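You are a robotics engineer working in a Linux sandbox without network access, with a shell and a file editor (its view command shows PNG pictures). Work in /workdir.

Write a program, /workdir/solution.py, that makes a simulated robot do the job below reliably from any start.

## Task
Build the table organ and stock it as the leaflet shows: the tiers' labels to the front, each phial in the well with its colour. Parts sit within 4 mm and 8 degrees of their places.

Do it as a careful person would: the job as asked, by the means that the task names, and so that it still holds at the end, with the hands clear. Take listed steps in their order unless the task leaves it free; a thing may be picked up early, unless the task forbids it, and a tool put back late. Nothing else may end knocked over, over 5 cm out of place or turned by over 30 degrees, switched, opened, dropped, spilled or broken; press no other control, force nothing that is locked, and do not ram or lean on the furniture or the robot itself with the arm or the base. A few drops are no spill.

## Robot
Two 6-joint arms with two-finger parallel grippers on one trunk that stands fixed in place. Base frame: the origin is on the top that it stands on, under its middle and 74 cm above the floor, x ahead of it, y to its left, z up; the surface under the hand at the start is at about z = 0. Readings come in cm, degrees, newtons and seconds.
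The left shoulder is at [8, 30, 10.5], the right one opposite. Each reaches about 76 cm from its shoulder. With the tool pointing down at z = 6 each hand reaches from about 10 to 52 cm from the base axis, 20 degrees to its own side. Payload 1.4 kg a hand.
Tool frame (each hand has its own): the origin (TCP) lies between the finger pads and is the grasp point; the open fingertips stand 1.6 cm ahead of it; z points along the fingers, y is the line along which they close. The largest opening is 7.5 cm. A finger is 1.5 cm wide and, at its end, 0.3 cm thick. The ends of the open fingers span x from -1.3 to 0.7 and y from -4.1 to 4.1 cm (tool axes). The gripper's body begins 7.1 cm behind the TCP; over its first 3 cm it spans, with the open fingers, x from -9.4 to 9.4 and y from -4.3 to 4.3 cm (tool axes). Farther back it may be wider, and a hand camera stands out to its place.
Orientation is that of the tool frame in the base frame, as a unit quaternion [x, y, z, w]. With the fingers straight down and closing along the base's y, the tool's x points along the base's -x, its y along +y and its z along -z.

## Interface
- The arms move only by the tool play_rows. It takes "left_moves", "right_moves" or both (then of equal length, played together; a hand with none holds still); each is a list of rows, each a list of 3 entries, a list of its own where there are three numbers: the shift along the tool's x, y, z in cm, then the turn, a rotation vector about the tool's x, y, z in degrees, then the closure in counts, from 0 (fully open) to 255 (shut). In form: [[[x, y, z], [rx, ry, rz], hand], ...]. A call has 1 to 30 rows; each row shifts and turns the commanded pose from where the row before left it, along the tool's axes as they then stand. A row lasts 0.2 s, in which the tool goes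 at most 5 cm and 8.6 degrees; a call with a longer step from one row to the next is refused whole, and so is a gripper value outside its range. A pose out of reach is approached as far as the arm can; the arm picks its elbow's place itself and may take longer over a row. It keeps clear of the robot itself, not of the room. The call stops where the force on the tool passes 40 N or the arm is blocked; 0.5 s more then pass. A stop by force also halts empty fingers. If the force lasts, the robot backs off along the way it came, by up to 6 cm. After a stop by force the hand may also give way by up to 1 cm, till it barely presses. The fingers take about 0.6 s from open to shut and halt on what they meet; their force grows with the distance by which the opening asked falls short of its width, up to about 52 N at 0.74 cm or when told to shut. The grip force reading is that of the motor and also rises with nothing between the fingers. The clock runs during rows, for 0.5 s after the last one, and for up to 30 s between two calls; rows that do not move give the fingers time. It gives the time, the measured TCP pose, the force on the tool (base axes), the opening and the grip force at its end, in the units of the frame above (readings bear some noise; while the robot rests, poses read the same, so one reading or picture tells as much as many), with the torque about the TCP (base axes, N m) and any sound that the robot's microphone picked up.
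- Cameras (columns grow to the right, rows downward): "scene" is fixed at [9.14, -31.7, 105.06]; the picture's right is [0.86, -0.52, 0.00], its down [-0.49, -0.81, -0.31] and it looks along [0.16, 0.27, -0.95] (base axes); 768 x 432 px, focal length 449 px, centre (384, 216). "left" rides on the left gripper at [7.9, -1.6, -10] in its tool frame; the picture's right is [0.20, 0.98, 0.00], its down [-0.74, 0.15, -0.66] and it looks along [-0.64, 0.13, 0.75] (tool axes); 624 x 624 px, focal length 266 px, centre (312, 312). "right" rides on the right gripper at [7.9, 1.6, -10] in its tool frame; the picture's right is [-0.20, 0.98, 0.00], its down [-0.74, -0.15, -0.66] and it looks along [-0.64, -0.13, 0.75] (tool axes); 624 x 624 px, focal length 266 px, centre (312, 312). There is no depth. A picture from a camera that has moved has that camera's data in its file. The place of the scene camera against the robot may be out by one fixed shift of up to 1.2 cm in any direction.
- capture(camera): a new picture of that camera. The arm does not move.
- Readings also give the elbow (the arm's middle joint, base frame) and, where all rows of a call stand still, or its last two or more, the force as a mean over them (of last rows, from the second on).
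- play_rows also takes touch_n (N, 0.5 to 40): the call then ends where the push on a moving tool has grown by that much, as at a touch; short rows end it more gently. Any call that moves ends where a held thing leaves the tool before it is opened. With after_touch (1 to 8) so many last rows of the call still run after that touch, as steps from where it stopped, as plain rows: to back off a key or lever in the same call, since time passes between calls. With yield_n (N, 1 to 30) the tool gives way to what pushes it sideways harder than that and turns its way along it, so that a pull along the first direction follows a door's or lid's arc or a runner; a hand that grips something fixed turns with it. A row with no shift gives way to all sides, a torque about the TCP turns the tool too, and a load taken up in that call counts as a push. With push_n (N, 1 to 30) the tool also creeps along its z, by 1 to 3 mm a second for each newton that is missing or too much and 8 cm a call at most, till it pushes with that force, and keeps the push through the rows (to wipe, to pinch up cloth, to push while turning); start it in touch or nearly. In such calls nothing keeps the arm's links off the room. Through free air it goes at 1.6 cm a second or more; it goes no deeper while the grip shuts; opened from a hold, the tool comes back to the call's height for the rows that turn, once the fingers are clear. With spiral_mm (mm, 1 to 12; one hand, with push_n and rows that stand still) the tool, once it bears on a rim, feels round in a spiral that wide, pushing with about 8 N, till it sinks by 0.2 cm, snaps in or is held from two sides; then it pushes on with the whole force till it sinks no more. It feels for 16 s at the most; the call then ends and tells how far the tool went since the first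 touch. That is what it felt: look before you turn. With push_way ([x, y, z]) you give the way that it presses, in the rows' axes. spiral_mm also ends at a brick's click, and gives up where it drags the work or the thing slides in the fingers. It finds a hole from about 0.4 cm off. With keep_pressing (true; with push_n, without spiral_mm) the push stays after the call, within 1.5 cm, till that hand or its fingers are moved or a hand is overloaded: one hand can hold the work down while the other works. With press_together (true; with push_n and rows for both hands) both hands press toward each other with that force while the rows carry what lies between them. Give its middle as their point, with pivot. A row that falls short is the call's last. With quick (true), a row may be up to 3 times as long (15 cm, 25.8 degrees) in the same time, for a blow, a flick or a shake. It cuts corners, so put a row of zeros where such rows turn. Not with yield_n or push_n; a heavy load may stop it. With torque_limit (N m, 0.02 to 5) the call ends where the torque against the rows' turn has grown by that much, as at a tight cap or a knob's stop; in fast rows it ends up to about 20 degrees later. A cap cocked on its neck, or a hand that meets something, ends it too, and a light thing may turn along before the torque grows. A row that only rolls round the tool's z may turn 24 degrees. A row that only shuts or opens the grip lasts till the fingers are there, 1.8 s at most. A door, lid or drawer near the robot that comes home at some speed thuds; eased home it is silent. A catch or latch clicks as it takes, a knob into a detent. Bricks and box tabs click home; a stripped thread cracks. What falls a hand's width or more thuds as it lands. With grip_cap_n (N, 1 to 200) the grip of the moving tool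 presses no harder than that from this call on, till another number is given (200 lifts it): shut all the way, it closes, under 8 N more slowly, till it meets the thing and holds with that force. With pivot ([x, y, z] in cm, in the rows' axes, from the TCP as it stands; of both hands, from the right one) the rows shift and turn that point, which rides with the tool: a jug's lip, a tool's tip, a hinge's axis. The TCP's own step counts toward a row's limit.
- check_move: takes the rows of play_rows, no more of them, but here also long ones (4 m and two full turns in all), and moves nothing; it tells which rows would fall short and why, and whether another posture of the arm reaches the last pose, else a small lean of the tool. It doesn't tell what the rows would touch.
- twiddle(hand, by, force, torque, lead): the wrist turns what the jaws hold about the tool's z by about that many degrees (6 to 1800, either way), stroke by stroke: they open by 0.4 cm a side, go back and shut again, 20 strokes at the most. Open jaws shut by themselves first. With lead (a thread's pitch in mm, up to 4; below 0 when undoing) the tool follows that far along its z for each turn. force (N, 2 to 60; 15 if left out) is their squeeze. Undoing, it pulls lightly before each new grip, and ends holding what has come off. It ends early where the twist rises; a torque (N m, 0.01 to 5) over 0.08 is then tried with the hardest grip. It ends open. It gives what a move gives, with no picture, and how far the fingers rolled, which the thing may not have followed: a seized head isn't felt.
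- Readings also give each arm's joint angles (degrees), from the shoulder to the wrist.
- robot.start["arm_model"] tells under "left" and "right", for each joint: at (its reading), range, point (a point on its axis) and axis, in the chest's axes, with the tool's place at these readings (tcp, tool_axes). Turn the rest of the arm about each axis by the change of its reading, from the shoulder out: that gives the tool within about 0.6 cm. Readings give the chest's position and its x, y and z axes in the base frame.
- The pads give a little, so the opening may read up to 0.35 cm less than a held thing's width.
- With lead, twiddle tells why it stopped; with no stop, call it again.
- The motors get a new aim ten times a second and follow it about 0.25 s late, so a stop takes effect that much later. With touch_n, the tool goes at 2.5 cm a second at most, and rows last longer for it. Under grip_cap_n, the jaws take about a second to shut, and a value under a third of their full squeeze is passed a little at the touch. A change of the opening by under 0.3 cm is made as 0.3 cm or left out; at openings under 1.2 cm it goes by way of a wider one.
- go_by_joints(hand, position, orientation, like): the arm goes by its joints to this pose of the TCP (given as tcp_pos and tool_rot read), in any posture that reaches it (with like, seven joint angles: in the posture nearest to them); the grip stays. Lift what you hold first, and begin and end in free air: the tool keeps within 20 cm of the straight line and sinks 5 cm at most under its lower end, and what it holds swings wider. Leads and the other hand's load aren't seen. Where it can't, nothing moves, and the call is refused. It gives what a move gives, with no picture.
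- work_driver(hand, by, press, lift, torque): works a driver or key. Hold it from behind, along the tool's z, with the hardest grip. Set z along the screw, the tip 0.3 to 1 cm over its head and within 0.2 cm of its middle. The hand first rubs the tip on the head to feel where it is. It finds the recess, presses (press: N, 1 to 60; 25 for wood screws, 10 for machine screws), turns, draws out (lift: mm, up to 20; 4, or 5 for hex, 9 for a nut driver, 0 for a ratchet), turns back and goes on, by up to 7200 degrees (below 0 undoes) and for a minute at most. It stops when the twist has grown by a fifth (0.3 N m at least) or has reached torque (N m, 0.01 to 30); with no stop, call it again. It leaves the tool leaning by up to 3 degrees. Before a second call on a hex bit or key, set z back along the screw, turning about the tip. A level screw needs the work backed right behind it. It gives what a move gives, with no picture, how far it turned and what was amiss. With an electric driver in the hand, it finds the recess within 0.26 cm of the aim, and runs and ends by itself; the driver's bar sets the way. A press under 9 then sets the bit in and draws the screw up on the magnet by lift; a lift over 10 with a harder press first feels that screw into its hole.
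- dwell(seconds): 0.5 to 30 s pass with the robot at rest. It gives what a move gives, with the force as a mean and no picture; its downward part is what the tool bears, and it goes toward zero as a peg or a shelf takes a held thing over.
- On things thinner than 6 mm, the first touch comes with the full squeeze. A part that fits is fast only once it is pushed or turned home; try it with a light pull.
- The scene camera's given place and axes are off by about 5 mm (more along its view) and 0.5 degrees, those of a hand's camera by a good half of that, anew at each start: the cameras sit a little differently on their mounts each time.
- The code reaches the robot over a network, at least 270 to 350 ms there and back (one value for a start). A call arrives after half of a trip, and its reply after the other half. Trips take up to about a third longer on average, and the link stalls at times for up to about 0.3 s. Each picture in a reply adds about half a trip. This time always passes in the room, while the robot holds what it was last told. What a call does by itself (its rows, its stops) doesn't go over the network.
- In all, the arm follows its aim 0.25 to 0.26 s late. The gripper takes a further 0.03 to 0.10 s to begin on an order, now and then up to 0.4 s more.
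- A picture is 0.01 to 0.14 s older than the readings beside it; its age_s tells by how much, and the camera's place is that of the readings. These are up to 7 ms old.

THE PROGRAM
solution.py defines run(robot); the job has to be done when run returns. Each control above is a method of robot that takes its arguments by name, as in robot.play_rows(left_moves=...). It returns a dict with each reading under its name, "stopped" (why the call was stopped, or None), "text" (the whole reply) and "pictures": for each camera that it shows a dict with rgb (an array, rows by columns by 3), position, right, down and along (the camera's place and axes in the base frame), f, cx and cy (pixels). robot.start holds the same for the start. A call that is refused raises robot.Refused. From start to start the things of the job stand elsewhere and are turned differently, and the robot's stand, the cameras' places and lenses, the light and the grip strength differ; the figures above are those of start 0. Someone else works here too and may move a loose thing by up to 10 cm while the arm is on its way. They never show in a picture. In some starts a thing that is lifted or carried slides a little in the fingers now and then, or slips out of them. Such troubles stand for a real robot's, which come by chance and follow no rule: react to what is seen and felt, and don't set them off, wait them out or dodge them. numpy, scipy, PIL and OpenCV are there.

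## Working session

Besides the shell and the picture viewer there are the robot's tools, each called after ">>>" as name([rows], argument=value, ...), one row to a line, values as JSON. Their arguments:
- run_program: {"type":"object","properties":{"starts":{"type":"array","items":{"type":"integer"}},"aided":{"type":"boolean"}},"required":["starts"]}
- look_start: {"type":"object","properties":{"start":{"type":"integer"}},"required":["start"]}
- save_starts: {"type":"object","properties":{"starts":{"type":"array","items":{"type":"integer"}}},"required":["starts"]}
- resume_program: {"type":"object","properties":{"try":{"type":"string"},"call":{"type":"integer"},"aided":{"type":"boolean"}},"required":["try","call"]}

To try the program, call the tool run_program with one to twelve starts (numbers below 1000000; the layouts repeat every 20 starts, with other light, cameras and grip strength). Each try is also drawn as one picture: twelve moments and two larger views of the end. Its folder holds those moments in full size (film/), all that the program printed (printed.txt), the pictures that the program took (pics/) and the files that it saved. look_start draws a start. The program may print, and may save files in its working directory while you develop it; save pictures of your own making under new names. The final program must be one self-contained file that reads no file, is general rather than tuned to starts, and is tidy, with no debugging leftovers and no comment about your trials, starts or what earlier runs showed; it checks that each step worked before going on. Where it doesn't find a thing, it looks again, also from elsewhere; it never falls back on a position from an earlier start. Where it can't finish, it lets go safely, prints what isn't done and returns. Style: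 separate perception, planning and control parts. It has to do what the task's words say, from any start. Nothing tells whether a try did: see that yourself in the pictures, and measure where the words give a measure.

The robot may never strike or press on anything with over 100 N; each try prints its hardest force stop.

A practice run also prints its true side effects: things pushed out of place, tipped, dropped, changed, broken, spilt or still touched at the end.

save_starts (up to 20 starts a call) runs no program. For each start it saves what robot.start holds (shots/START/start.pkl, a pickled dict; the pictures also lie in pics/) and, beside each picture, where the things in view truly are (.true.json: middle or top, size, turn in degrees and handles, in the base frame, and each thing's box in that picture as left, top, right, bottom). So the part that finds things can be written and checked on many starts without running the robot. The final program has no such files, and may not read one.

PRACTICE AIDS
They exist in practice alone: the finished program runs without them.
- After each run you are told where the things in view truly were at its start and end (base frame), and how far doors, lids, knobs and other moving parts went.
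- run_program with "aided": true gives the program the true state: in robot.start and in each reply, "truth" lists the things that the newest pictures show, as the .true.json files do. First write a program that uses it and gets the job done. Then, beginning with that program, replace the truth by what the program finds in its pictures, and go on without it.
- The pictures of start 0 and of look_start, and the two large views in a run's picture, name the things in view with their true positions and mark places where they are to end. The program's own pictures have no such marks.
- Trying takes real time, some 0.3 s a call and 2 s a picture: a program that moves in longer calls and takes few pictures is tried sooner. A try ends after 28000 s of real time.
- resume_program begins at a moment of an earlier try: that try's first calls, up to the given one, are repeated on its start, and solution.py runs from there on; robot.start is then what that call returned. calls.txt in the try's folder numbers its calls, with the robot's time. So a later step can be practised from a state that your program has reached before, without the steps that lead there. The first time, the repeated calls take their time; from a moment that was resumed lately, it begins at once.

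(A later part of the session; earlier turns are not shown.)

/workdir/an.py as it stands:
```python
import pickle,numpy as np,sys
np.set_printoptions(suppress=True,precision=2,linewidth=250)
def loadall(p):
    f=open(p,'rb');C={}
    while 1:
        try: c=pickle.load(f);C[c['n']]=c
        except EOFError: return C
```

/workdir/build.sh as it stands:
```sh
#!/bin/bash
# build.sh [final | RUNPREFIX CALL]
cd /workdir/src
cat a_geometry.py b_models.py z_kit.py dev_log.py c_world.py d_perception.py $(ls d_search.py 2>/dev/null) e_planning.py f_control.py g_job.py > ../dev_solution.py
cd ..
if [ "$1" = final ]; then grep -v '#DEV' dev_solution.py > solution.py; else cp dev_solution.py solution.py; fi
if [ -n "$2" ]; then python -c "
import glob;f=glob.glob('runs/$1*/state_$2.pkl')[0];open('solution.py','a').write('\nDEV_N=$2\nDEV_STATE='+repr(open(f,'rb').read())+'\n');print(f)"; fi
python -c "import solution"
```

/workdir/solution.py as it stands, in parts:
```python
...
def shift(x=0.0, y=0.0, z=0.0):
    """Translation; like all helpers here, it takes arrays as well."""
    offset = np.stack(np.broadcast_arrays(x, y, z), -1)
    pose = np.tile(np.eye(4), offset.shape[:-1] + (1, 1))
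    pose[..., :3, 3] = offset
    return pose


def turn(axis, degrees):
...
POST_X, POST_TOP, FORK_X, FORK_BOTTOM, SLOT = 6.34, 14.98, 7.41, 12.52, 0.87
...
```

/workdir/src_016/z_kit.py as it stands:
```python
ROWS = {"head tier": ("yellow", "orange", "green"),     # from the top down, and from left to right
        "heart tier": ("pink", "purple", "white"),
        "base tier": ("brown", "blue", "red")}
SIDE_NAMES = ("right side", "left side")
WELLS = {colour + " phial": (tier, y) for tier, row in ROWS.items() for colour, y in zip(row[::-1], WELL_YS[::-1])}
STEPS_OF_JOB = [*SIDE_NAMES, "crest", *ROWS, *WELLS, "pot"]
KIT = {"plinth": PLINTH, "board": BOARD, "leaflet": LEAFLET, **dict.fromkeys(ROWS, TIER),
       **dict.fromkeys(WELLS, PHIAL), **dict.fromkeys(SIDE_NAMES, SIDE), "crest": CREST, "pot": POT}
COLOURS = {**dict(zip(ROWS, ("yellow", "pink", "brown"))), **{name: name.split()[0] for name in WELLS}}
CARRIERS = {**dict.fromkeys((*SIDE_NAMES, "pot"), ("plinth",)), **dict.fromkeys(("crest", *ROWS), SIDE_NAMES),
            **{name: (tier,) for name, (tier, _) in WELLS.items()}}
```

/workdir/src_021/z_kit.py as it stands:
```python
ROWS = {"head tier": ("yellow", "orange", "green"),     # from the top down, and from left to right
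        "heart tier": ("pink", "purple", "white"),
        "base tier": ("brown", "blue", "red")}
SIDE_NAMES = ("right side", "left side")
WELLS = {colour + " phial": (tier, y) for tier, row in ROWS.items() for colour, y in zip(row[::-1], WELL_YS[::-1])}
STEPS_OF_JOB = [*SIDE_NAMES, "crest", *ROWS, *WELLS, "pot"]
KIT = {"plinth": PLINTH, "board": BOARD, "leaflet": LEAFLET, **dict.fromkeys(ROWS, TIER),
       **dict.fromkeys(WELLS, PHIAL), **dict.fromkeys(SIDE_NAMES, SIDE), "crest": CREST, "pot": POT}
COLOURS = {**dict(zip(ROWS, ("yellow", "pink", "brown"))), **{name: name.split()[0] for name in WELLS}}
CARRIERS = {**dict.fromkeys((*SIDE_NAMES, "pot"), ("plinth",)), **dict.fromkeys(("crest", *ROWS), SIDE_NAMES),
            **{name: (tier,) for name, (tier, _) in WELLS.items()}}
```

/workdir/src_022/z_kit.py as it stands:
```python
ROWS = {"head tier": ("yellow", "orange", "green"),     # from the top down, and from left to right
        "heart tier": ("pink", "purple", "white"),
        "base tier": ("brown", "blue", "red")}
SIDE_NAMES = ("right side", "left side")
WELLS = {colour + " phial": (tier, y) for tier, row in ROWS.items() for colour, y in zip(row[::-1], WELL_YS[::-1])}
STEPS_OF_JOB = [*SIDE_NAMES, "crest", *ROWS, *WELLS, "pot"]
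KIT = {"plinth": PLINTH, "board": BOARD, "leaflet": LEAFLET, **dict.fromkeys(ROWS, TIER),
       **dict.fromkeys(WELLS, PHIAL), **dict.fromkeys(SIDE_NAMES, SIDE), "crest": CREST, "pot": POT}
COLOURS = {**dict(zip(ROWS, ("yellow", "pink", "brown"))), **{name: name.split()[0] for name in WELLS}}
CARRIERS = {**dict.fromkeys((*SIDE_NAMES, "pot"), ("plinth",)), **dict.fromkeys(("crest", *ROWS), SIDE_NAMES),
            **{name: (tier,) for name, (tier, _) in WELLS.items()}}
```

View /workdir/runs/023_start91/film.png

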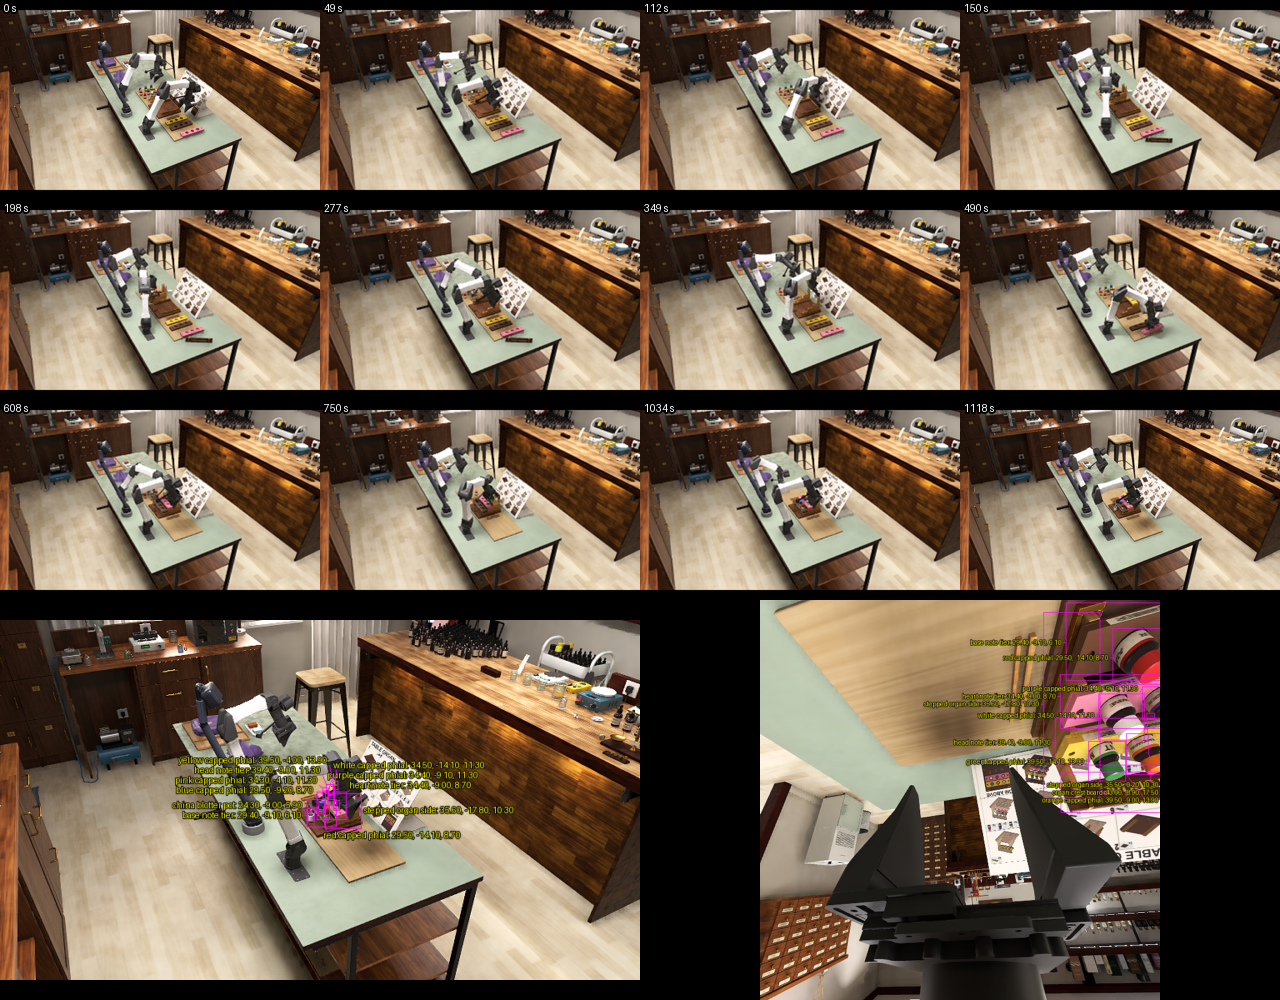

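```bash
cd /workdir; awk '/MOVE crest/{f=1} /MOVE head/{f=0} f' runs/023_start95/log.txt | grep -v ' look ' | cut -c1-200; echo; awk '/MOVE crest/{f=1} /MOVE head/{f=0} f' runs/023_start96/log.txt | grep -v ' look ' | cut -c1-200
```

```text
 92 MOVE crest right 0.72 final tilt 50 t=184 rss=423
102   before grip [ 0.04  0.06 -0.05]
103   width 0.72 0.72
106   in hand [ 0.03  0.03 -0.02] [-0.3   0.07  0.46] 0.72
114   hover (0, 0, 0) [0.47 0.02 2.77 0.46 0.02 2.75] [  0.12 -25.31   0.03] [ 0.7 -0.2 -0.4]
116   entry [-0.15  0.08  2.14 -0.04  0.08  2.26] [ 0.37 -1.24 -0.38] [-2.2 -0.2  2.1]
118   entered [-0.22  0.    2.49 -0.    0.    2.11] [-1.22 -1.3  -0.68] [-2.2 -0.2  2.1]
128   hover (0, 0, 0) [ 0.47 -0.    2.79  0.49 -0.    2.82] [  0.32 -25.08  -0.11] [1.5 0.8 0.6]
130   entry [-0.09  0.16  2.1   0.03  0.16  2.25] [ 0.47 -1.22 -0.39] [-2.2  0.2  4.1]
132   entered [-0.19  0.04  2.52  0.01  0.04  2.07] [-1.44 -1.24 -0.63] [-2.2  0.2  4.1]
143   hover (0.13, 0, -0.05) [ 0.6   0.    2.78  0.55 -0.    2.8 ] [  0.39 -24.99   0.11] [ 0.5  0.  -0.6]
145   entry [0.2  0.14 1.96 0.13 0.14 2.14] [ 0.64 -1.83  0.22] [ 0.6 -0.3  5.1]
147   entered [0.14 0.09 2.49 0.06 0.08 1.98] [-1.62 -1.99  0.28] [ 0.6 -0.3  5.1]
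153   hover (-0.13, 0, 0.05) [ 0.28 -0.01  3.03  0.28 -0.01  3.  ] [  0.24 -24.4    0.01] [ 1.5 -0.2  0.6]
155   entry [-0.08  0.24  2.13  0.01  0.24  2.32] [ 0.64 -1.85 -0.32] [-1.3 -0.3  3.2]
157   entered [-0.13  0.01  2.48 -0.02  0.    2.15] [-1.07 -1.81 -0.35] [-1.3 -0.3  3.2]
159   SLID crest 0.64 0.69 [-0.02 -0.11  0.05 -0.2  -0.22 -0.12]
165   hover (0, 0.13, 0) [0.48 0.14 2.8  0.49 0.14 2.85] [  0.52 -24.85  -0.11] [ 0.6 -0.1 -1.1]
167   entry [0.05 0.14 1.75 0.02 0.14 1.7 ] [-0.14 -1.45  0.11] [-1.8  0.  -2.2]
169   entered [0.01 0.19 1.74 0.02 0.19 1.68] [-0.19 -1.36 -0.04] [-1.8  0.  -2.2]
174   ledge [ 0.   -0.    1.38  0.01 -0.    1.44] [ 0.19  0.11 -0.03] [ 1.3  0.3 -0.1]
175     push False [ 0.01  0.01 -0.13] [ 2.7 -0.5  2.3]
176     push False [ 0.02 -0.02 -0.08] [ 0.7 -0.4  0.7]
179   down [0.01 0.03 0.03 0.05 0.04 0.03] [ 0.   -0.22 -0.14] [1.4 0.2 2.6]
183   placed [0.01 0.09 0.  ] [-0.15 -0.33 -0.12]

 85 MOVE crest right 0.72 final tilt 45 t=178 rss=538
 94   before grip [-0.03 -0.01  0.05]
 95   width 0.71 0.72
 98   in hand [-0.06  0.01 -0.09] [-0.24 -0.13  0.13] 0.71
105   hover (0, 0, 0) [ 0.46 -0.02  2.85  0.43 -0.02  2.89] [  0.15 -24.88   0.07] [ 0.6 -0.3 -0.2]
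107   entry [-0.06  0.08  2.08 -0.04  0.08  2.07] [-0.03 -1.24 -0.07] [-3.6  0.6  1.8]
109   entered [-0.05  0.07  2.44 -0.04  0.06  2.06] [-1.24 -1.48 -0.01] [-3.6  0.6  1.8]
117   hover (0, 0, 0) [0.45 0.05 2.89 0.44 0.05 2.9 ] [  0.07 -25.41   0.05] [ 1.3 -0.1  0.7]
119   entry [-0.03  0.05  2.08  0.07  0.05  2.16] [ 0.29 -1.23 -0.33] [-2.2  1.1  2.7]
120   SLID crest 0.61 0.65 [-0.02 -0.07  0.07 -0.38 -0.06  0.03]
121   entered [-0.14  0.    2.47 -0.04  0.    2.09] [-1.23 -1.17 -0.29] [-2.2  1.1  2.7]
130   hover (0.13, 0, -0.05) [0.63 0.01 2.79 0.57 0.01 2.79] [  0.04 -25.03   0.21] [ 0.8 -0.5  0.2]
132   entry [-0.08 -0.12  1.6   0.09 -0.12  1.6 ] [-0.01 -1.34 -0.57] [2.2 1.6 0. ]
134   entered [-0.06 -0.01  1.58  0.03 -0.01  1.65] [ 0.24 -1.41 -0.29] [2.2 1.6 0. ]
136   ledge [ 0.05 -0.01  1.47  0.   -0.01  1.46] [-0.01  0.09  0.15] [3.3 1.  1.9]
139   down [ 0.04 -0.04 -0.05  0.01 -0.04 -0.03] [0.07 0.01 0.09] [ 1.8 -0.5  2.3]
143   placed [ 0.02 -0.06 -0.04] [-0.22  0.29  0.02]
```

```bash
cd /workdir; awk '$1>=268 && $1<=300' runs/023_start96/log.txt | cut -c1-200; echo;  awk '$1>=535 && $1<=580' runs/023_start96/log.txt | cut -c1-200; grep MOVE runs/023_start96/log.txt | cut -c1-120
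```

```text
269   look l [ 0.04 -0.03 -0.02] [ 0.   -0.02  0.09] 10 
269   placed [-0.07 -0.1   0.07] [-0.9  -0.86 -0.21]
269 MOVE orange phial right 2.65 final tilt 35 t=511 rss=539
272   look r [ 0.06 -0.06 -0.08] [-0.25  0.04 -0.17] 9 
274   look r [0.03 0.02 0.05] [ 0.14 -0.09 -0.05] 9 
276   look r [-0.   -0.    0.05] [ 0.03 -0.06  0.05] 9 
281     held off [ 0.05 -0.08 -0.35] [-0.3 -2.7 -0.9]
282 TROUBLE something keeps the hand from the orange phial
282 MOVE orange phial right 2.65 final tilt 35 t=539 rss=539
284   look r [-0.12  0.08  0.03] [0.21 0.17 0.23] 9 
286   look r [ 0.1  -0.1  -0.05] [-0.21 -0.11 -0.25] 9 
288   look r [0.   0.01 0.  ] [ 0.01 -0.04  0.01] 9 
293   look r [-0.01  0.03 -0.02] [ 0.02  0.01 -0.02] 8 
293   before grip [-0.01 -0.08 -0.01]
294   width 2.58 2.65
297   look r [-0.03 -0.    0.03] [-0.    0.03 -0.01] 7 oran:71/58
297   in hand [-0.08 -0.02 -0.22] [-0.06  1.21  0.05] 2.58
300   look r [-0.03  0.04 -0.03] [0.01 0.13 0.23] 12 oran:71/64

536   hover (0, 0, 0) [-0.04  0.36  0.  ] [ 0.25  0.02 -0.37] [-1.1  1.7  4.9]
537     push False [-0.01 -0.3  -0.02] [-1.4  2.7  6.2]
538     push False [-0.01 -0.27 -0.02] [0.  1.8 8.7]
539     push True [-0.01 -0.34 -0.03] [-0.2 -0.2  0.3]
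540   look l [0.04 0.01 0.02] [ 0.02 -0.14  0.04] 2 pot:69/48
540   down [ 0.06  0.37 -0.07] [ 1.54 -0.2  -0.04] [-0.2 -0.2  0.3]
543   look l [0.02 0.02 0.  ] [ 0.07 -0.07  0.08] 2 
543 MOVE pot left 2.7 final tilt 40 t=959 rss=539
545   look l [ 0.06  0.11 -0.03] [ 0.15 -0.26  0.14] 2 
547   look l [ 0.04  0.08 -0.01] [ 0.08 -0.06  0.09] 2 
549     push True [-0.03 -0.81 -0.83] [-1.5 -0.8  0.8]
550     push True [-0.01 -0.75 -0.81] [-0.1 -1.1  0. ]
551     push True [ 0.   -0.65 -0.81] [-1.3 -0.5  0.6]
552 TROUBLE something keeps the hand from the pot
552 MOVE pot left 2.7 [24.81  5.46  1.18] tilt 55 t=977 rss=539
554   look l [ 0.    0.01 -0.  ] [ 0.03 -0.09  0.01] 2 
556   look l [-0.02 -0.01  0.  ] [-0.09  0.09 -0.03] 2 
558   look l [ 0.01  0.01 -0.02] [ 0.06 -0.02  0.01] 2 
562   look l [ 0.02  0.01 -0.01] [ 0.03 -0.    0.07] 2 
562   before grip [-0.05  0.03 -0.  ]
563   width 2.69 2.7
566   look l [ 0.  0. -0.] [0.   0.06 0.02] 2 pot:67/43
566   in hand [-0.    0.01 -0.06] [-0.04 -0.16  0.04] 2.69
569   look l [ 0.01  0.08 -0.05] [0.32 0.01 0.07] 7 pot:71/42
571   look l [ 0.04 -0.    0.  ] [ 0.01 -0.09 -0.05] 9 pot:73/42
574   hover (0, 0, 0) [-0.02  0.04  0.27] [0.08 0.01 0.11] [ 1.2 -0.9  0.7]
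575     push False [ 0.   -0.01 -0.11] [-0.7  0.   1.6]
577   look l [ 0.03 -0.02  0.01] [-0.02 -0.08 -0.08] 8 pot:71/42
577   down [ 0.14 -0.24  0.08] [-1.39 -0.76 -0.18] [-0.5  0.4  1.6]
580   look l [-0.04 -0.01 -0.01] [-0.04  0.11 -0.25] 11 
580 MOVE pot right 2.7 final tilt 20 t=1023 rss=539
 21 MOVE right side right 0.94 final tilt 45 t=62 rss=424
 51 MOVE left side left 0.94 final tilt 35 t=126 rss=538
 85 MOVE crest right 0.72 final tilt 45 t=178 rss=538
146 MOVE head tier right 0.8 final tilt 15 t=298 rss=538
173 MOVE heart tier right 2.1 final tilt 20 t=346 rss=539
205 MOVE base tier right 2.1 final tilt 20 t=401 rss=539
211 MOVE base tier right 0.8 final tilt 20 t=413 rss=539
239 MOVE green phial left 2.65 final tilt 45 t=461 rss=539
269 MOVE orange phial right 2.65 final tilt 35 t=511 rss=539
282 MOVE orange phial right 2.65 final tilt 35 t=539 rss=539
311 MOVE yellow phial left 2.65 final tilt 35 t=584 rss=539
337 MOVE white phial right 2.65 final tilt 30 t=626 rss=539
370 MOVE purple phial left 2.65 final tilt 30 t=683 rss=539
398 MOVE pink phial left 2.65 final tilt 30 t=727 rss=539
424 MOVE red phial right 2.65 final tilt 30 t=768 rss=539
456 MOVE blue phial left 2.65 final tilt 30 t=821 rss=539
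485 MOVE brown phial left 2.65 final tilt 30 t=865 rss=539
518 MOVE pot left 2.7 [24.25 24.51  2.55] tilt 100 t=914 rss=539
543 MOVE pot left 2.7 final tilt 40 t=959 rss=539
552 MOVE pot left 2.7 [24.81  5.46  1.18] tilt 55 t=977 rss=539
580 MOVE pot right 2.7 final tilt 20 t=1023 rss=539
```

```bash
cd /workdir; cat ways.py; ./build.sh 023_start95 92; cat >> solution.py <<'EOF'
DEV_LOOP=10
def _w(d):
    lean, gap, dip = np.transpose([(25, 0.6, 0), (25, 0.3, d), (25, -0.3, d), (25, -1.3, d-.15), (12, -1.3, d-.1), (8, -1.1, max(.8,d+.25)), (0, -0.3, 0.95)])
    return shift(-SLOT / 2) @ turn(Y, -lean) @ shift(gap + 0.363, 0, -dip)
DEV_WAYS=[_w(.62),_w(.8)]
EOF
```

```text
runs/023_start95/state_92.pkl
```

>>> resume_program(try="023_start95", call=92)

```text
start 95: the program ran to its end; ended at 581 s after 217 calls; force stops 0; side effects: pupil crest is still touched; picture: runs/024_start95/film.png
truly, at the start (base frame, cm): stepped organ side middle [34.5, 5.5, 8.7], turned -90.0 degrees; stepped organ side middle [34.5, 10.0, 8.7], turned -90.0 degrees; organ crest board middle [34.5, -23.5, 3.4], turned 0.0 degrees; base note tier middle [34.5, -37.3, 2.1], turned -180.0 degrees; brown capped phial middle [31.2, 22.0, 4.2], turned -90.0 degrees; blue capped phial middle [37.8, 29.0, 4.2], turned 174.0 degrees; red capped phial middle [26.0, 15.1, 4.2], turned 103.0 degrees; heart note tier middle [34.5, -45.1, 2.1], turned -180.0 degrees; pink capped phial middle [37.4, 16.0, 4.2], turned -90.0 degrees; purple capped phial middle [26.7, 28.9, 4.2], turned -132.0 degrees; white capped phial middle [31.2, 16.0, 4.2], turned -90.0 degrees; head note tier middle [34.5, -29.5, 2.1], turned -180.0 degrees; yellow capped phial middle [37.4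, 22.0, 4.2], turned -90.0 degrees; orange capped phial middle [26.0, 23.7, 4.2], turned 170.0 degrees; green capped phial middle [31.2, 28.0, 4.2], turned -90.0 degrees; china blotter pot middle [51.7, 22.8, 1.4], turned 81.0 degrees
truly, at the end (base frame, cm): stepped organ side middle [35.5, -17.8, 10.3], turned -90.0 degrees; stepped organ side middle [35.3, -0.2, 10.3], turned -90.0 degrees; organ crest board middle [42.8, -9.0, 20.8], turned 91.0 degrees; base note tier middle [34.5, -37.3, 2.1], turned -180.0 degrees; brown capped phial middle [31.2, 22.0, 4.2], turned -90.0 degrees; blue capped phial middle [37.8, 29.0, 4.2], turned 174.0 degrees; red capped phial middle [26.0, 15.1, 4.2], turned 103.0 degrees; heart note tier middle [34.5, -45.1, 2.1], turned -180.0 degrees; pink capped phial middle [37.4, 16.0, 4.2], turned -90.0 degrees; purple capped phial middle [26.7, 28.9, 4.2], turned -132.0 degrees; white capped phial middle [31.2, 16.0, 4.2], turned -90.0 degrees; head note tier middle [34.5, -29.5, 2.1], turned -180.0 degrees; yellow capped phial middle [37.4, 22.0, 4.2], turned -90.0 degrees; orange capped phial middle [26.0, 23.7, 4.2], turned 170.0 degrees; green capped phial middle [31.2, 28.0, 4.2], turned -90.0 degrees; china blotter pot middle [51.7, 22.8, 1.4], turned 81.0 degrees
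```

```bash
cd /workdir; grep -E 'VARIANT|RESULT|entry|entered|held off|TROUBLE|SLID' runs/024_start95/log.txt | cut -c1-200
```

```text
 16 VARIANT 0
 23   entry [-0.07 -0.06  1.75 -0.08 -0.07  1.69] [-0.19 -1.48  0.05] [ 0.2 -0.6  0.8]
 25   entered [0.03 0.04 1.77 0.03 0.04 1.8 ] [ 0.12 -1.82 -0.  ] [ 0.2 -0.6  0.8]
 35 RESULT True
 38 VARIANT 1
 44   entry [-0.04 -0.17  1.83 -0.01 -0.17  1.75] [-0.27 -1.39 -0.1 ] [-2.1 -0.8 -1.9]
 46   entered [-0.03 -0.07  1.84  0.01 -0.07  1.83] [-0.03 -1.5  -0.12] [-2.1 -0.8 -1.9]
 55 RESULT True
 58 VARIANT 0
 64   entry [ 0.03 -0.01  1.65  0.05 -0.01  1.6 ] [-0.15 -1.41 -0.06] [-2.9  0.8 -1.9]
 66   entered [0.03 0.1  1.68 0.03 0.1  1.66] [-0.06 -1.45 -0.01] [-2.9  0.8 -1.9]
 75 RESULT True
 78 VARIANT 1
 88   entry [-0.03 -0.08  1.71  0.06 -0.08  1.57] [-0.44 -1.65 -0.26] [-0.5  0.  -0.9]
 90   entered [-0.06  0.    1.76  0.02  0.    1.64] [-0.37 -1.63 -0.24] [-0.5  0.  -0.9]
 95 RESULT True
 98 VARIANT 0
104   entry [0.01 0.19 2.07 0.09 0.19 2.25] [ 0.61 -1.44 -0.26] [-2.4 -0.1  2.8]
106   entered [-0.08  0.04  2.48  0.02  0.04  2.18] [-0.97 -1.25 -0.34] [-2.4 -0.1  2.8]
106 RESULT False
109 VARIANT 1
119   entry [-0.05  0.13  1.61  0.03  0.13  1.55] [-0.21 -1.37 -0.24] [-0.8 -0.7 -1.9]
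121   entered [-0.06  0.18  1.7   0.04  0.18  1.55] [-0.49 -1.26 -0.33] [-0.8 -0.7 -1.9]
129   SLID crest 0.6 0.64 [-0.09 -0.17  0.17 -1.15  0.96 -0.09]
130 RESULT True
133 VARIANT 0
143   entry [0.24 0.13 2.05 0.08 0.13 2.22] [ 0.55 -1.57  0.52] [-1.5  0.5  2.7]
144   SLID crest 0.54 0.65 [-0.05 -0.19  0.08 -0.82  0.34  0.19]
145   entered [ 0.06 -0.07  2.77 -0.01 -0.09  1.86] [-2.96 -1.5   0.25] [-1.5  0.5  2.7]
145 RESULT False
148 VARIANT 1
154   entry [0.21 0.14 1.9  0.16 0.14 2.04] [ 0.49 -1.88  0.18] [-2.7  0.6  3.2]
156   entered [0.08 0.1  2.57 0.04 0.08 1.72] [-2.72 -2.13  0.16] [-2.7  0.6  3.2]
156 RESULT False
159 VARIANT 0
166   entry [-0.12  0.08  1.54  0.    0.08  1.58] [ 0.13 -0.98 -0.41] [-1.5 -0.1 -1.5]
168   entered [-0.1   0.01  1.52  0.03  0.02  1.57] [ 0.19 -1.2  -0.43] [-1.5 -0.1 -1.5]
176 RESULT True
179 VARIANT 1
186   entry [-0.09 -0.03  1.67  0.   -0.03  1.54] [-0.42 -1.32 -0.3 ] [-1.8 -0.2 -0.8]
187   SLID crest 0.63 0.68 [-0.01 -0.12 -0.07 -0.39  0.01 -0.01]
188   entered [-0.1  -0.04  1.69  0.06 -0.04  1.48] [-0.68 -1.42 -0.49] [-1.8 -0.2 -0.8]
214 RESULT False
217 VARIANT 0
```

```bash
cd /workdir; cat ov.py | head -40; awk '$1>=133 && $1<=158' runs/024_start95/log.txt | cut -c1-200; awk '$1>=186 && $1<=217' runs/024_start95/log.txt | cut -c1-200; python ov.py 024_start95 1 2 r144 r145 r155 r156
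```

```text
# ov.py run scale cols n[:x0,y0,x1,y1]...  overlay of the estimate (rotated pictures)
from an import *
import glob,json
exec(open('dev_solution.py').read())
log=lambda *a:0
def view_of(run,L,n):
    fs=sorted([f for f in glob.glob(run+'/pics/*.png') if '/000_' not in f],key=lambda f:int(f.split('/')[-1].split('_')[0]))
    k=L[n]['cap']-1 if 'cap' in L[n] else sorted(L).index(n)+7
    return cv2.imread(fs[k])[:,:,::-1]
ST=pickle.load(open('shots/0/start.pkl','rb'))
NM=lambda k:k if k in KIT else k+' tier' if k+' tier' in KIT else k+' phial'
def scene(run,L,n):
    l=L[n];w=World(ST);a=w.arms[l['arm']=='right'];a.joints=a.seen_at=l['joints'];a.errors=l['errors'].copy();a.width=l['width']
    if 'mount' in l: a.mount=l['mount']
    o=w.arms[l['arm']!='right'];o.joints=l.get('other',o.linkage.backward(tool_pose((25,-33*o.sign,22),0,20)))
    o.errors=next((L[m]['errors'] for m in sorted(L,key=lambda m:abs(m-n)) if L[m]['arm']!=l['arm']),o.errors)
    p=Picture(view_of(run,L,n),a);p.camera=l['camera']
    for k,T in l['poses'].items(): w[NM(k)].local=T
    return w,a,p
def overlay(w,p,sc,crop=None,dots=True):
    im=cv2.resize(p.rgb.astype(np.uint8)[:,:,::-1],None,fx=sc,fy=sc,interpolation=cv2.INTER_CUBIC)
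    for t in w.known() if dots else []:
        P,D=w.samples(p,t)
        for u in p.project(carry(t.pose,P)): cv2.circle(im,tuple(np.round(((u+.5)*sc-.5)*8).astype(int)),int(6+3*sc),(255,255,0),-1,cv2.LINE_AA,3)
    im=im[::-1,::-1]
    if crop: x0,y0,x1,y1=(int(c*sc) for c in crop);im=im[y0:y1,x0:x1]
    return im.copy()
def montage(ims,cols,out='v/a.png'):
    h=max(i.shape[0] for i in ims);w=max(i.shape[1] for i in ims);ims=[cv2.copyMakeBorder(i,0,h-i.shape[0],0,w-i.shape[1],0) for i in ims]
    while len(ims)%cols: ims.append(np.zeros_like(ims[0]))
    cv2.imwrite(out,np.vstack([np.hstack(ims[k:k+cols]) for k in range(0,len(ims),cols)]))
if __name__=='__main__':
    run=glob.glob(f'runs/{sys.argv[1]}*')[0];L=loadall(run+'/looks.pkl');sc=float(sys.argv[2]);ims=[]
    for s in sys.argv[4:]:
        dots=not s.startswith('r');s=s.lstrip('r');n=int(s.split(':')[0]);crop=list(map(int,s.split(':')[1].split(','))) if ':' in s else (0,190,624,624)
        w,a,p=scene(run,L,n);im=overlay(w,p,sc,crop,dots);cv2.putText(im,str(n),(3,18),0,.7,(0,255,255),2);ims.append(im)
    montage(ims,int(sys.argv[3]))
133   look r [-0.01 -0.01 -0.03] [-0.03  0.08 -0.05] 15 cres:67/117
133 VARIANT 0
135   look l [-0. -0.  0.] [0. 0. 0.] 9 cres:70/130
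136   look r [-0.02 -0.02 -0.  ] [-0.05  0.03  0.03] 16 cres:69/117
141   hover (0, 0, 0) [ 0.38 -0.    2.79  0.4  -0.    2.9 ] [  0.53 -25.18  -0.18] [ 1.3  0.6 -0.4]
143   entry [0.24 0.13 2.05 0.08 0.13 2.22] [ 0.55 -1.57  0.52] [-1.5  0.5  2.7]
144   look l [-0.01  0.01 -0.01] [ 0.05  0.04 -0.06] 9 cres:67/127
144   SLID crest 0.54 0.65 [-0.05 -0.19  0.08 -0.82  0.34  0.19]
145   look r [-0.03  0.08  0.03] [ 0.22 -0.03  0.16] 15 cres:65/100
145   entered [ 0.06 -0.07  2.77 -0.01 -0.09  1.86] [-2.96 -1.5   0.25] [-1.5  0.5  2.7]
145 RESULT False
147   look l [-0. -0.  0.] [ 0. -0. -0.] 9 cres:64/127
148   look r [ 0.01 -0.01 -0.02] [-0.09  0.01  0.01] 15 cres:65/103
148 VARIANT 1
150   look l [-0.  0.  0.] [0.01 0.   0.  ] 9 cres:70/130
151   look r [ 0.04 -0.07  0.01] [-0.12 -0.09 -0.2 ] 16 cres:64/102 pot:51/26
152   hover (0, 0, 0) [ 0.46 -0.02  2.92  0.42 -0.02  2.91] [  0.29 -24.94   0.09] [-0.3  0.7 -0.1]
154   entry [0.21 0.14 1.9  0.16 0.14 2.04] [ 0.49 -1.88  0.18] [-2.7  0.6  3.2]
155   look l [0. 0. 0.] [ 0.   -0.   -0.01] 9 cres:66/126
156   look r [-0.07  0.06  0.07] [0.16 0.01 0.17] 15 cres:67/82 pot:43/12
156   entered [0.08 0.1  2.57 0.04 0.08 1.72] [-2.72 -2.13  0.16] [-2.7  0.6  3.2]
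156 RESULT False
158   look l [ 0.   -0.    0.01] [-0.   -0.01 -0.  ] 9 cres:66/130
186   entry [-0.09 -0.03  1.67  0.   -0.03  1.54] [-0.42 -1.32 -0.3 ] [-1.8 -0.2 -0.8]
187   look l [ 0. -0.  0.] [-0.  0.  0.] 9 cres:68/128
187   SLID crest 0.63 0.68 [-0.01 -0.12 -0.07 -0.39  0.01 -0.01]
188   look r [0.02 0.02 0.03] [ 0.05 -0.1   0.02] 15 cres:68/66
188   entered [-0.1  -0.04  1.69  0.06 -0.04  1.48] [-0.68 -1.42 -0.49] [-1.8 -0.2 -0.8]
194   ledge [ 0.12 -0.02  1.34  0.09 -0.02  1.33] [-0.01  0.01  0.1 ] [ 1.6  0.5 -0.1]
195     push False [-0.01 -0.38 -0.65] [1.6 0.5 3.1]
196   look l [-0. -0. -0.] [ 0. -0.  0.] 9 cres:67/130
197   look r [ 0.02 -0.01  0.03] [ 0.06 -0.06 -0.03] 14 cres:68/57
197   down [-0.    0.34  0.29  0.06  0.32  1.1 ] [ 2.65 -0.52 -0.19] [1.6 0.5 3.1]
203   ledge [-0.06 -0.08  1.36  0.02 -0.08  1.31] [-0.17 -0.   -0.27] [ 0.   1.5 -1.7]
204     push True [-0.03 -0.46 -0.91] [ 0.4 -0.9  0.4]
205     push False [-0.07 -0.44 -0.79] [-0.3  0.4  4. ]
206   look l [-0. -0.  0.] [-0.01  0.    0.  ] 9 cres:66/132
207   look r [-0.02 -0.01  0.01] [ 0.04  0.04 -0.01] 14 cres:69/58
207   down [0.03 0.34 0.45 0.05 0.32 1.08] [ 2.09 -0.43 -0.07] [-0.3  0.4  4. ]
209   ledge [ 0.04 -0.22  1.4   0.03 -0.22  1.31] [-0.28 -0.11  0.03] [-0.6 -0.1 -1.3]
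210     push True [-0.09 -0.23 -1.06] [1.7 0.4 1.2]
211     push True [-0.01 -0.38 -0.98] [ 0.3 -0.1  0.9]
212     push True [-0.05 -0.46 -0.9 ] [-0.4  0.5 -1.5]
213   look l [ 0. -0.  0.] [-0.01  0.    0.  ] 9 cres:68/133
214   look r [-0.02 -0.05 -0.03] [-0.14  0.07 -0.05] 14 cres:69/56
214   down [0.01 0.59 0.44 0.03 0.58 1.04] [ 1.94  0.02 -0.07] [-0.4  0.5 -1.5]
214 RESULT False
216   look l [ 0.   -0.01  0.  ] [-0.02  0.    0.02] 9 cres:68/131
217   look r [0.01 0.01 0.01] [ 0.03 -0.03  0.02] 14 cres:68/84 plin:30/35 righ:45/82
217 VARIANT 0
```

View /workdir/v/a.png

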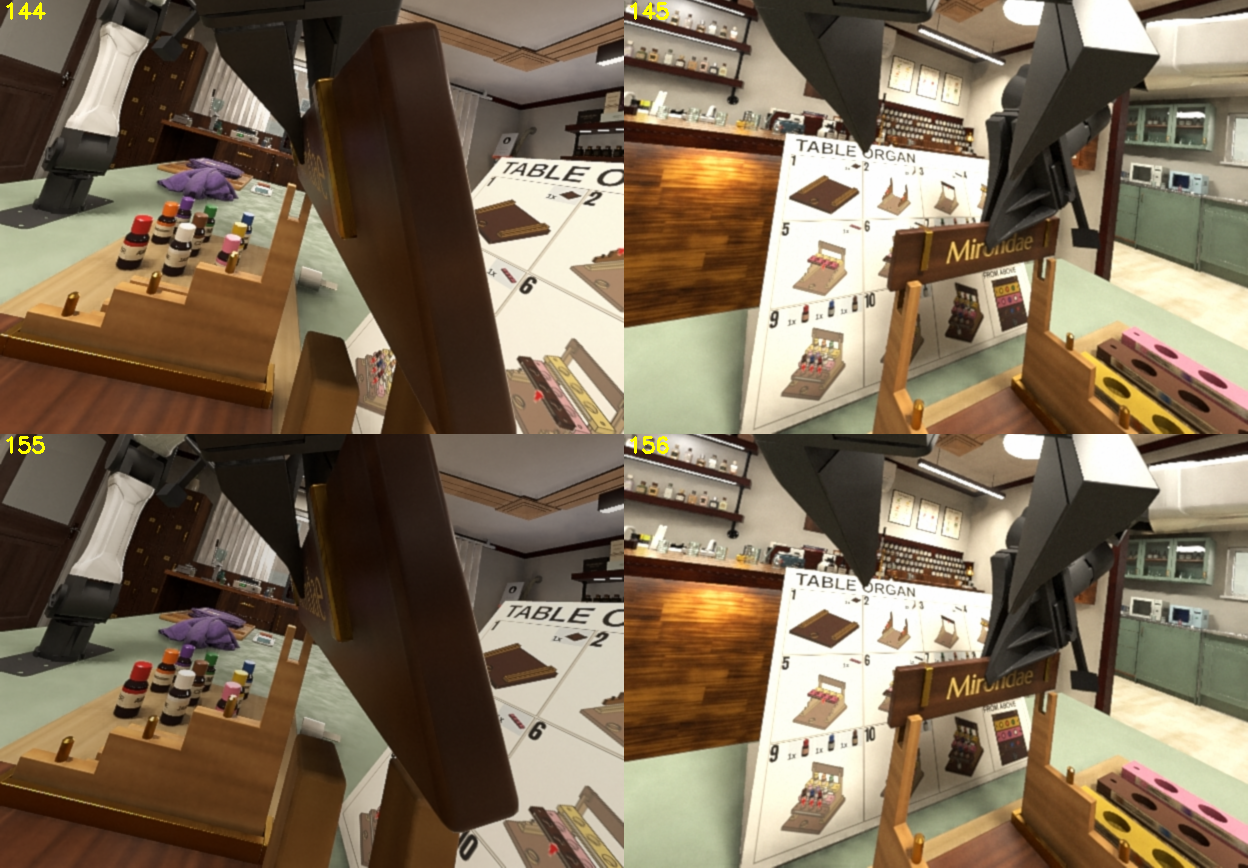

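```bash
cd /workdir; grep -E '^(117|118|131|132|146|147|156|157) .*look' runs/023_start95/log.txt | cut -c1-40;  python ov.py 023_start95 1.5 3 r109:250,400,560,624 r117:250,400,560,624 r118:250,400,560,624 r131:250,400,560,624 r146:250,400,560,624 r156:250,400,560,624
```

```text
117   look l [-0.02  0.   -0.  ] [ 0.06 
118   look r [-0.06  0.08  0.02] [0.19 0
131   look l [-0.01 -0.    0.  ] [-0.   
132   look r [-0.03  0.07  0.02] [ 0.18 
146   look l [-0. -0. -0.] [ 0.    0.   
147   look r [-0.03  0.07  0.05] [ 0.22 
156   look l [-0. -0. -0.] [ 0. -0. -0.]
157   look r [-0.02  0.03  0.03] [ 0.09 Traceback (most recent call last):
  File "/workdir/ov.py", line 36, in <module>
    w,a,p=scene(run,L,n);im=overlay(w,p,sc,crop,dots);cv2.putText(im,str(n),(3,18),0,.7,(0,255,255),2);ims.append(im)
          ~~~~~^^^^^^^^^
  File "/workdir/ov.py", line 13, in scene
    l=L[n];w=World(ST);a=w.arms[l['arm']=='right'];a.joints=a.seen_at=l['joints'];a.errors=l['errors'].copy();a.width=l['width']
      ~^^^
KeyError: 109
```

```bash
cd /workdir; awk '$1>=106 && $1<=118' runs/023_start95/log.txt | cut -c1-100;  python ov.py 023_start95 1.3 3 r117:200,340,560,624 r131:200,340,560,624 r146:200,340,560,624 r156:200,340,560,624 r168:200,340,560,624 r177:200,340,560,624
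```

```text
106   look r [-0.04 -0.01 -0.02] [-0.    0.15  0.05] 8 cres:65/135
106   in hand [ 0.03  0.03 -0.02] [-0.3   0.07  0.46] 0.72
108   look r [ 0.03 -0.11  0.01] [ 0.39 -0.31 -0.25] 15 cres:65/134
111   look l [-0.05  0.01  0.07] [-0.13 -0.09 -0.14] 10 cres:71/121
112   look r [-0.02 -0.04  0.01] [-0.17 -0.01 -0.02] 16 cres:69/136
114   hover (0, 0, 0) [0.47 0.02 2.77 0.46 0.02 2.75] [  0.12 -25.31   0.03] [ 0.7 -0.2 -0.4]
116   entry [-0.15  0.08  2.14 -0.04  0.08  2.26] [ 0.37 -1.24 -0.38] [-2.2 -0.2  2.1]
117   look l [-0.02  0.   -0.  ] [ 0.06  0.03 -0.  ] 10 cres:66/121
118   look r [-0.06  0.08  0.02] [0.19 0.06 0.15] 15 cres:65/128
118   entered [-0.22  0.    2.49 -0.    0.    2.11] [-1.22 -1.3  -0.68] [-2.2 -0.2  2.1]Traceback (most recent call last):
  File "/workdir/ov.py", line 36, in <module>
    w,a,p=scene(run,L,n);im=overlay(w,p,sc,crop,dots);cv2.putText(im,str(n),(3,18),0,.7,(0,255,255),2);ims.append(im)
          ~~~~~^^^^^^^^^
  File "/workdir/ov.py", line 13, in scene
    l=L[n];w=World(ST);a=w.arms[l['arm']=='right'];a.joints=a.seen_at=l['joints'];a.errors=l['errors'].copy();a.width=l['width']
      ~^^^
KeyError: 177
```

View /workdir/v/a.png

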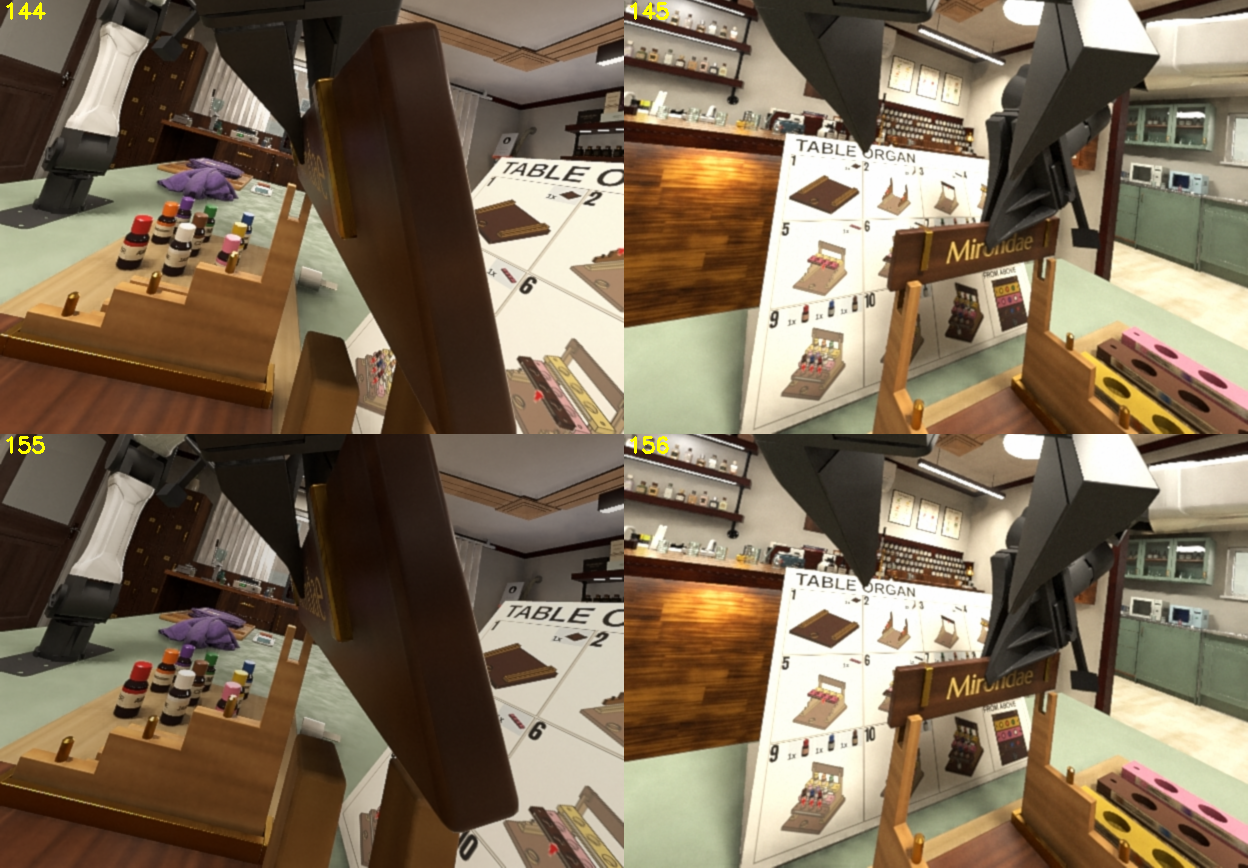

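```bash
cd /workdir; python ov.py 023_start95 1.2 3 r117:200,340,560,624 r131:200,340,560,624 r146:200,340,560,624 r156:200,340,560,624 r168:200,340,560,624 r112:200,340,560,624
```

```text
(no output)
```

View /workdir/v/a.png

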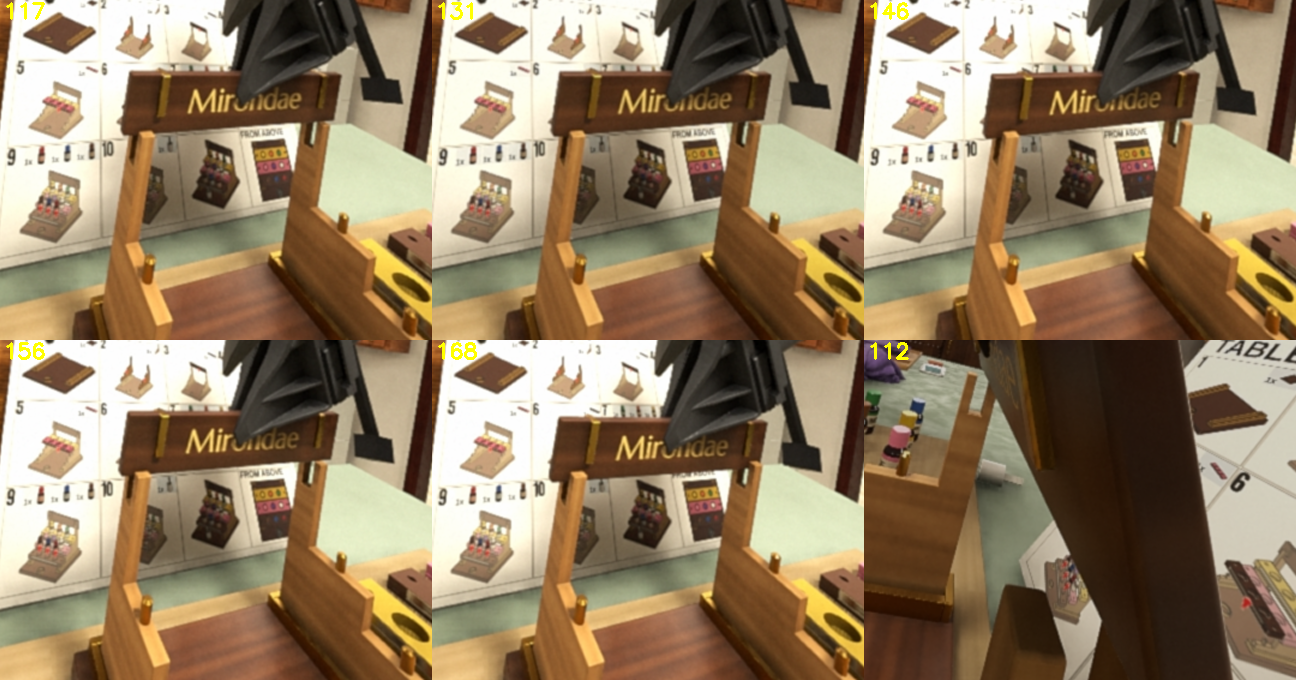

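```bash
cd /workdir; python ov.py 023_start95 1.2 3 r118:200,340,560,624 r132:200,340,560,624 r147:200,340,560,624 r157:200,340,560,624 r169:200,340,560,624 118:200,340,560,624
```

```text
(no output)
```

View /workdir/v/a.png

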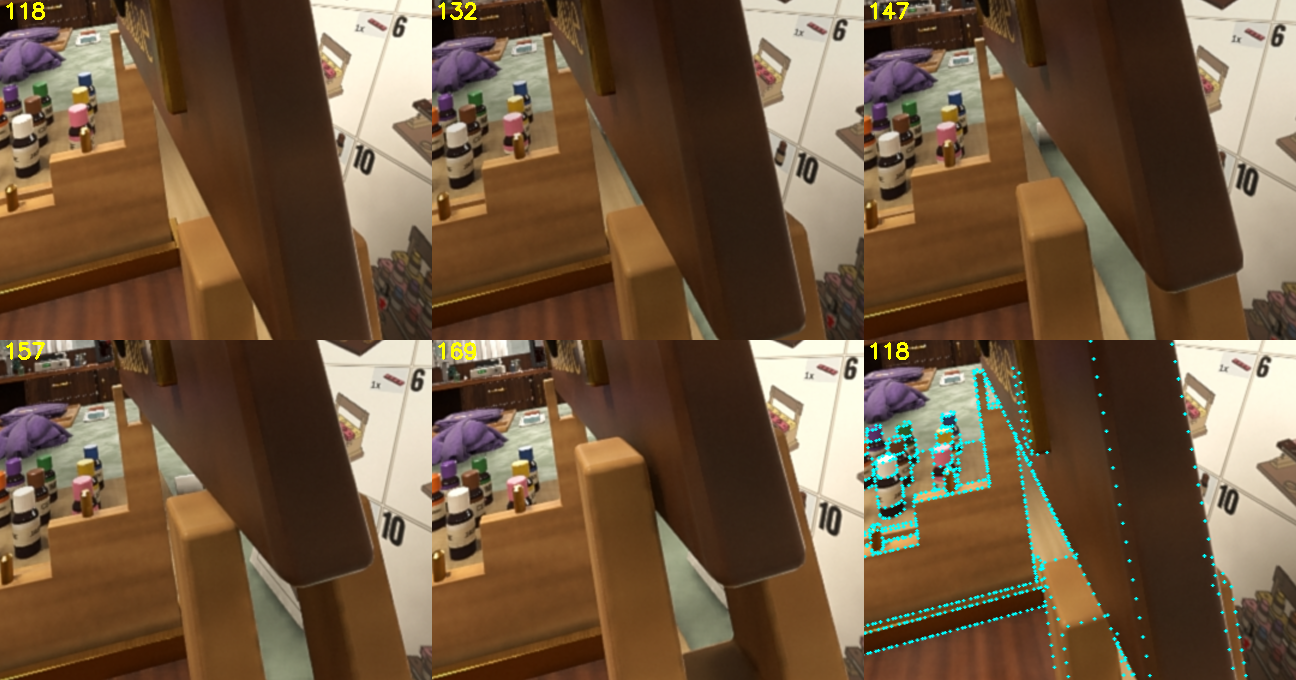

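```bash
cd /workdir; for r in runs/021_* runs/023_*; do echo == $r; awk '/MOVE/{f=($3=="crest")} f' $r/log.txt | grep -E 'MOVE|entered' | cut -c1-110; done
```

```text
== runs/021_start22
 95 MOVE crest right 0.72 final tilt 50 t=202
120   entered [-0.07  0.11  1.63 -0.04  0.11  1.73] [ 0.34 -1.05 -0.1 ] [-2.1  0.5 -1.1]
== runs/021_start45
 94 MOVE crest right 0.72 final tilt 40 t=187
123   entered [ 0.    0.21  1.55 -0.04  0.21  1.68] [ 0.41 -0.9   0.13] [ 1.6 -0.1  1.3]
== runs/021_start62
 84 MOVE crest right 0.72 final tilt 50 t=182
109   entered [-0.05  0.02  1.7  -0.13  0.02  2.  ] [ 0.99 -0.55  0.27] [-1.7 -0.3 -2.4]
== runs/021_start68
 81 MOVE crest right 0.72 final tilt 45 t=171
110   entered [-0.03  0.15  1.75  0.02  0.14  1.81] [ 0.2  -1.19 -0.18] [-1.7  0.7 -1.5]
== runs/021_start71
== runs/021_start74
 90 MOVE crest right 0.72 final tilt 50 t=190
116   entered [-0.03  0.24  1.58 -0.01  0.24  1.63] [ 0.18 -0.87 -0.07] [-1.2 -0.4 -1.5]
== runs/021_start77
 86 MOVE crest right 0.72 final tilt 50 t=182
114   entered [-0.04  0.47  1.88 -0.46  0.45  2.42] [ 1.77 -0.79  1.35] [-2.2 -0.4  0.1]
129   entered [-0.02  0.27  1.82 -0.22  0.27  2.03] [ 0.7  -0.9   0.66] [-2.  -1.5 -0.8]
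162   entered [-0.06  0.27  1.55  0.03  0.27  1.49] [-0.2  -1.41 -0.29] [-1.6 -1.3 -1.6]
== runs/021_start79
 86 MOVE crest right 0.72 final tilt 35 t=182
112   entered [ 0.02  0.06  1.72 -0.02  0.06  1.7 ] [-0.04 -0.71  0.12] [-3.3 -1.2 -2.9]
== runs/023_start83
 84 MOVE crest right 0.72 final tilt 35 t=173 rss=421
105 MOVE crest right 0.72 final tilt 40 t=212 rss=421
132   entered [-0.07 -0.    1.66 -0.01 -0.    1.63] [-0.1  -1.13 -0.2 ] [-1.2  0.5 -1.3]
== runs/023_start84
 85 MOVE crest right 0.72 final tilt 45 t=178 rss=446
110   entered [-0.04  0.26  1.63  0.07  0.26  1.73] [ 0.35 -0.94 -0.35] [-3.1 -0.1 -2.7]
== runs/023_start87
 90 MOVE crest right 0.72 final tilt 45 t=182 rss=428
116   entered [-0.01  0.04  1.72 -0.02  0.04  1.79] [ 0.25 -1.36  0.03] [-1.8  0.4 -2. ]
== runs/023_start91
 23 MOVE crest right 0.72 [ 36.38 -58.54   0.03] tilt 30 t=90 rss=435
137 MOVE crest right 0.72 final tilt 40 t=300 rss=504
163   entered [ 0.01  0.15  1.57 -0.05  0.15  1.72] [ 0.51 -0.44  0.22] [-0.2 -1.7 -0.7]
== runs/023_start95
 92 MOVE crest right 0.72 final tilt 50 t=184 rss=423
118   entered [-0.22  0.    2.49 -0.    0.    2.11] [-1.22 -1.3  -0.68] [-2.2 -0.2  2.1]
132   entered [-0.19  0.04  2.52  0.01  0.04  2.07] [-1.44 -1.24 -0.63] [-2.2  0.2  4.1]
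147   entered [0.14 0.09 2.49 0.06 0.08 1.98] [-1.62 -1.99  0.28] [ 0.6 -0.3  5.1]
157   entered [-0.13  0.01  2.48 -0.02  0.    2.15] [-1.07 -1.81 -0.35] [-1.3 -0.3  3.2]
169   entered [0.01 0.19 1.74 0.02 0.19 1.68] [-0.19 -1.36 -0.04] [-1.8  0.  -2.2]
== runs/023_start96
 85 MOVE crest right 0.72 final tilt 45 t=178 rss=538
109   entered [-0.05  0.07  2.44 -0.04  0.06  2.06] [-1.24 -1.48 -0.01] [-3.6  0.6  1.8]
121   entered [-0.14  0.    2.47 -0.04  0.    2.09] [-1.23 -1.17 -0.29] [-2.2  1.1  2.7]
134   entered [-0.06 -0.01  1.58  0.03 -0.01  1.65] [ 0.24 -1.41 -0.29] [2.2 1.6 0. ]
```

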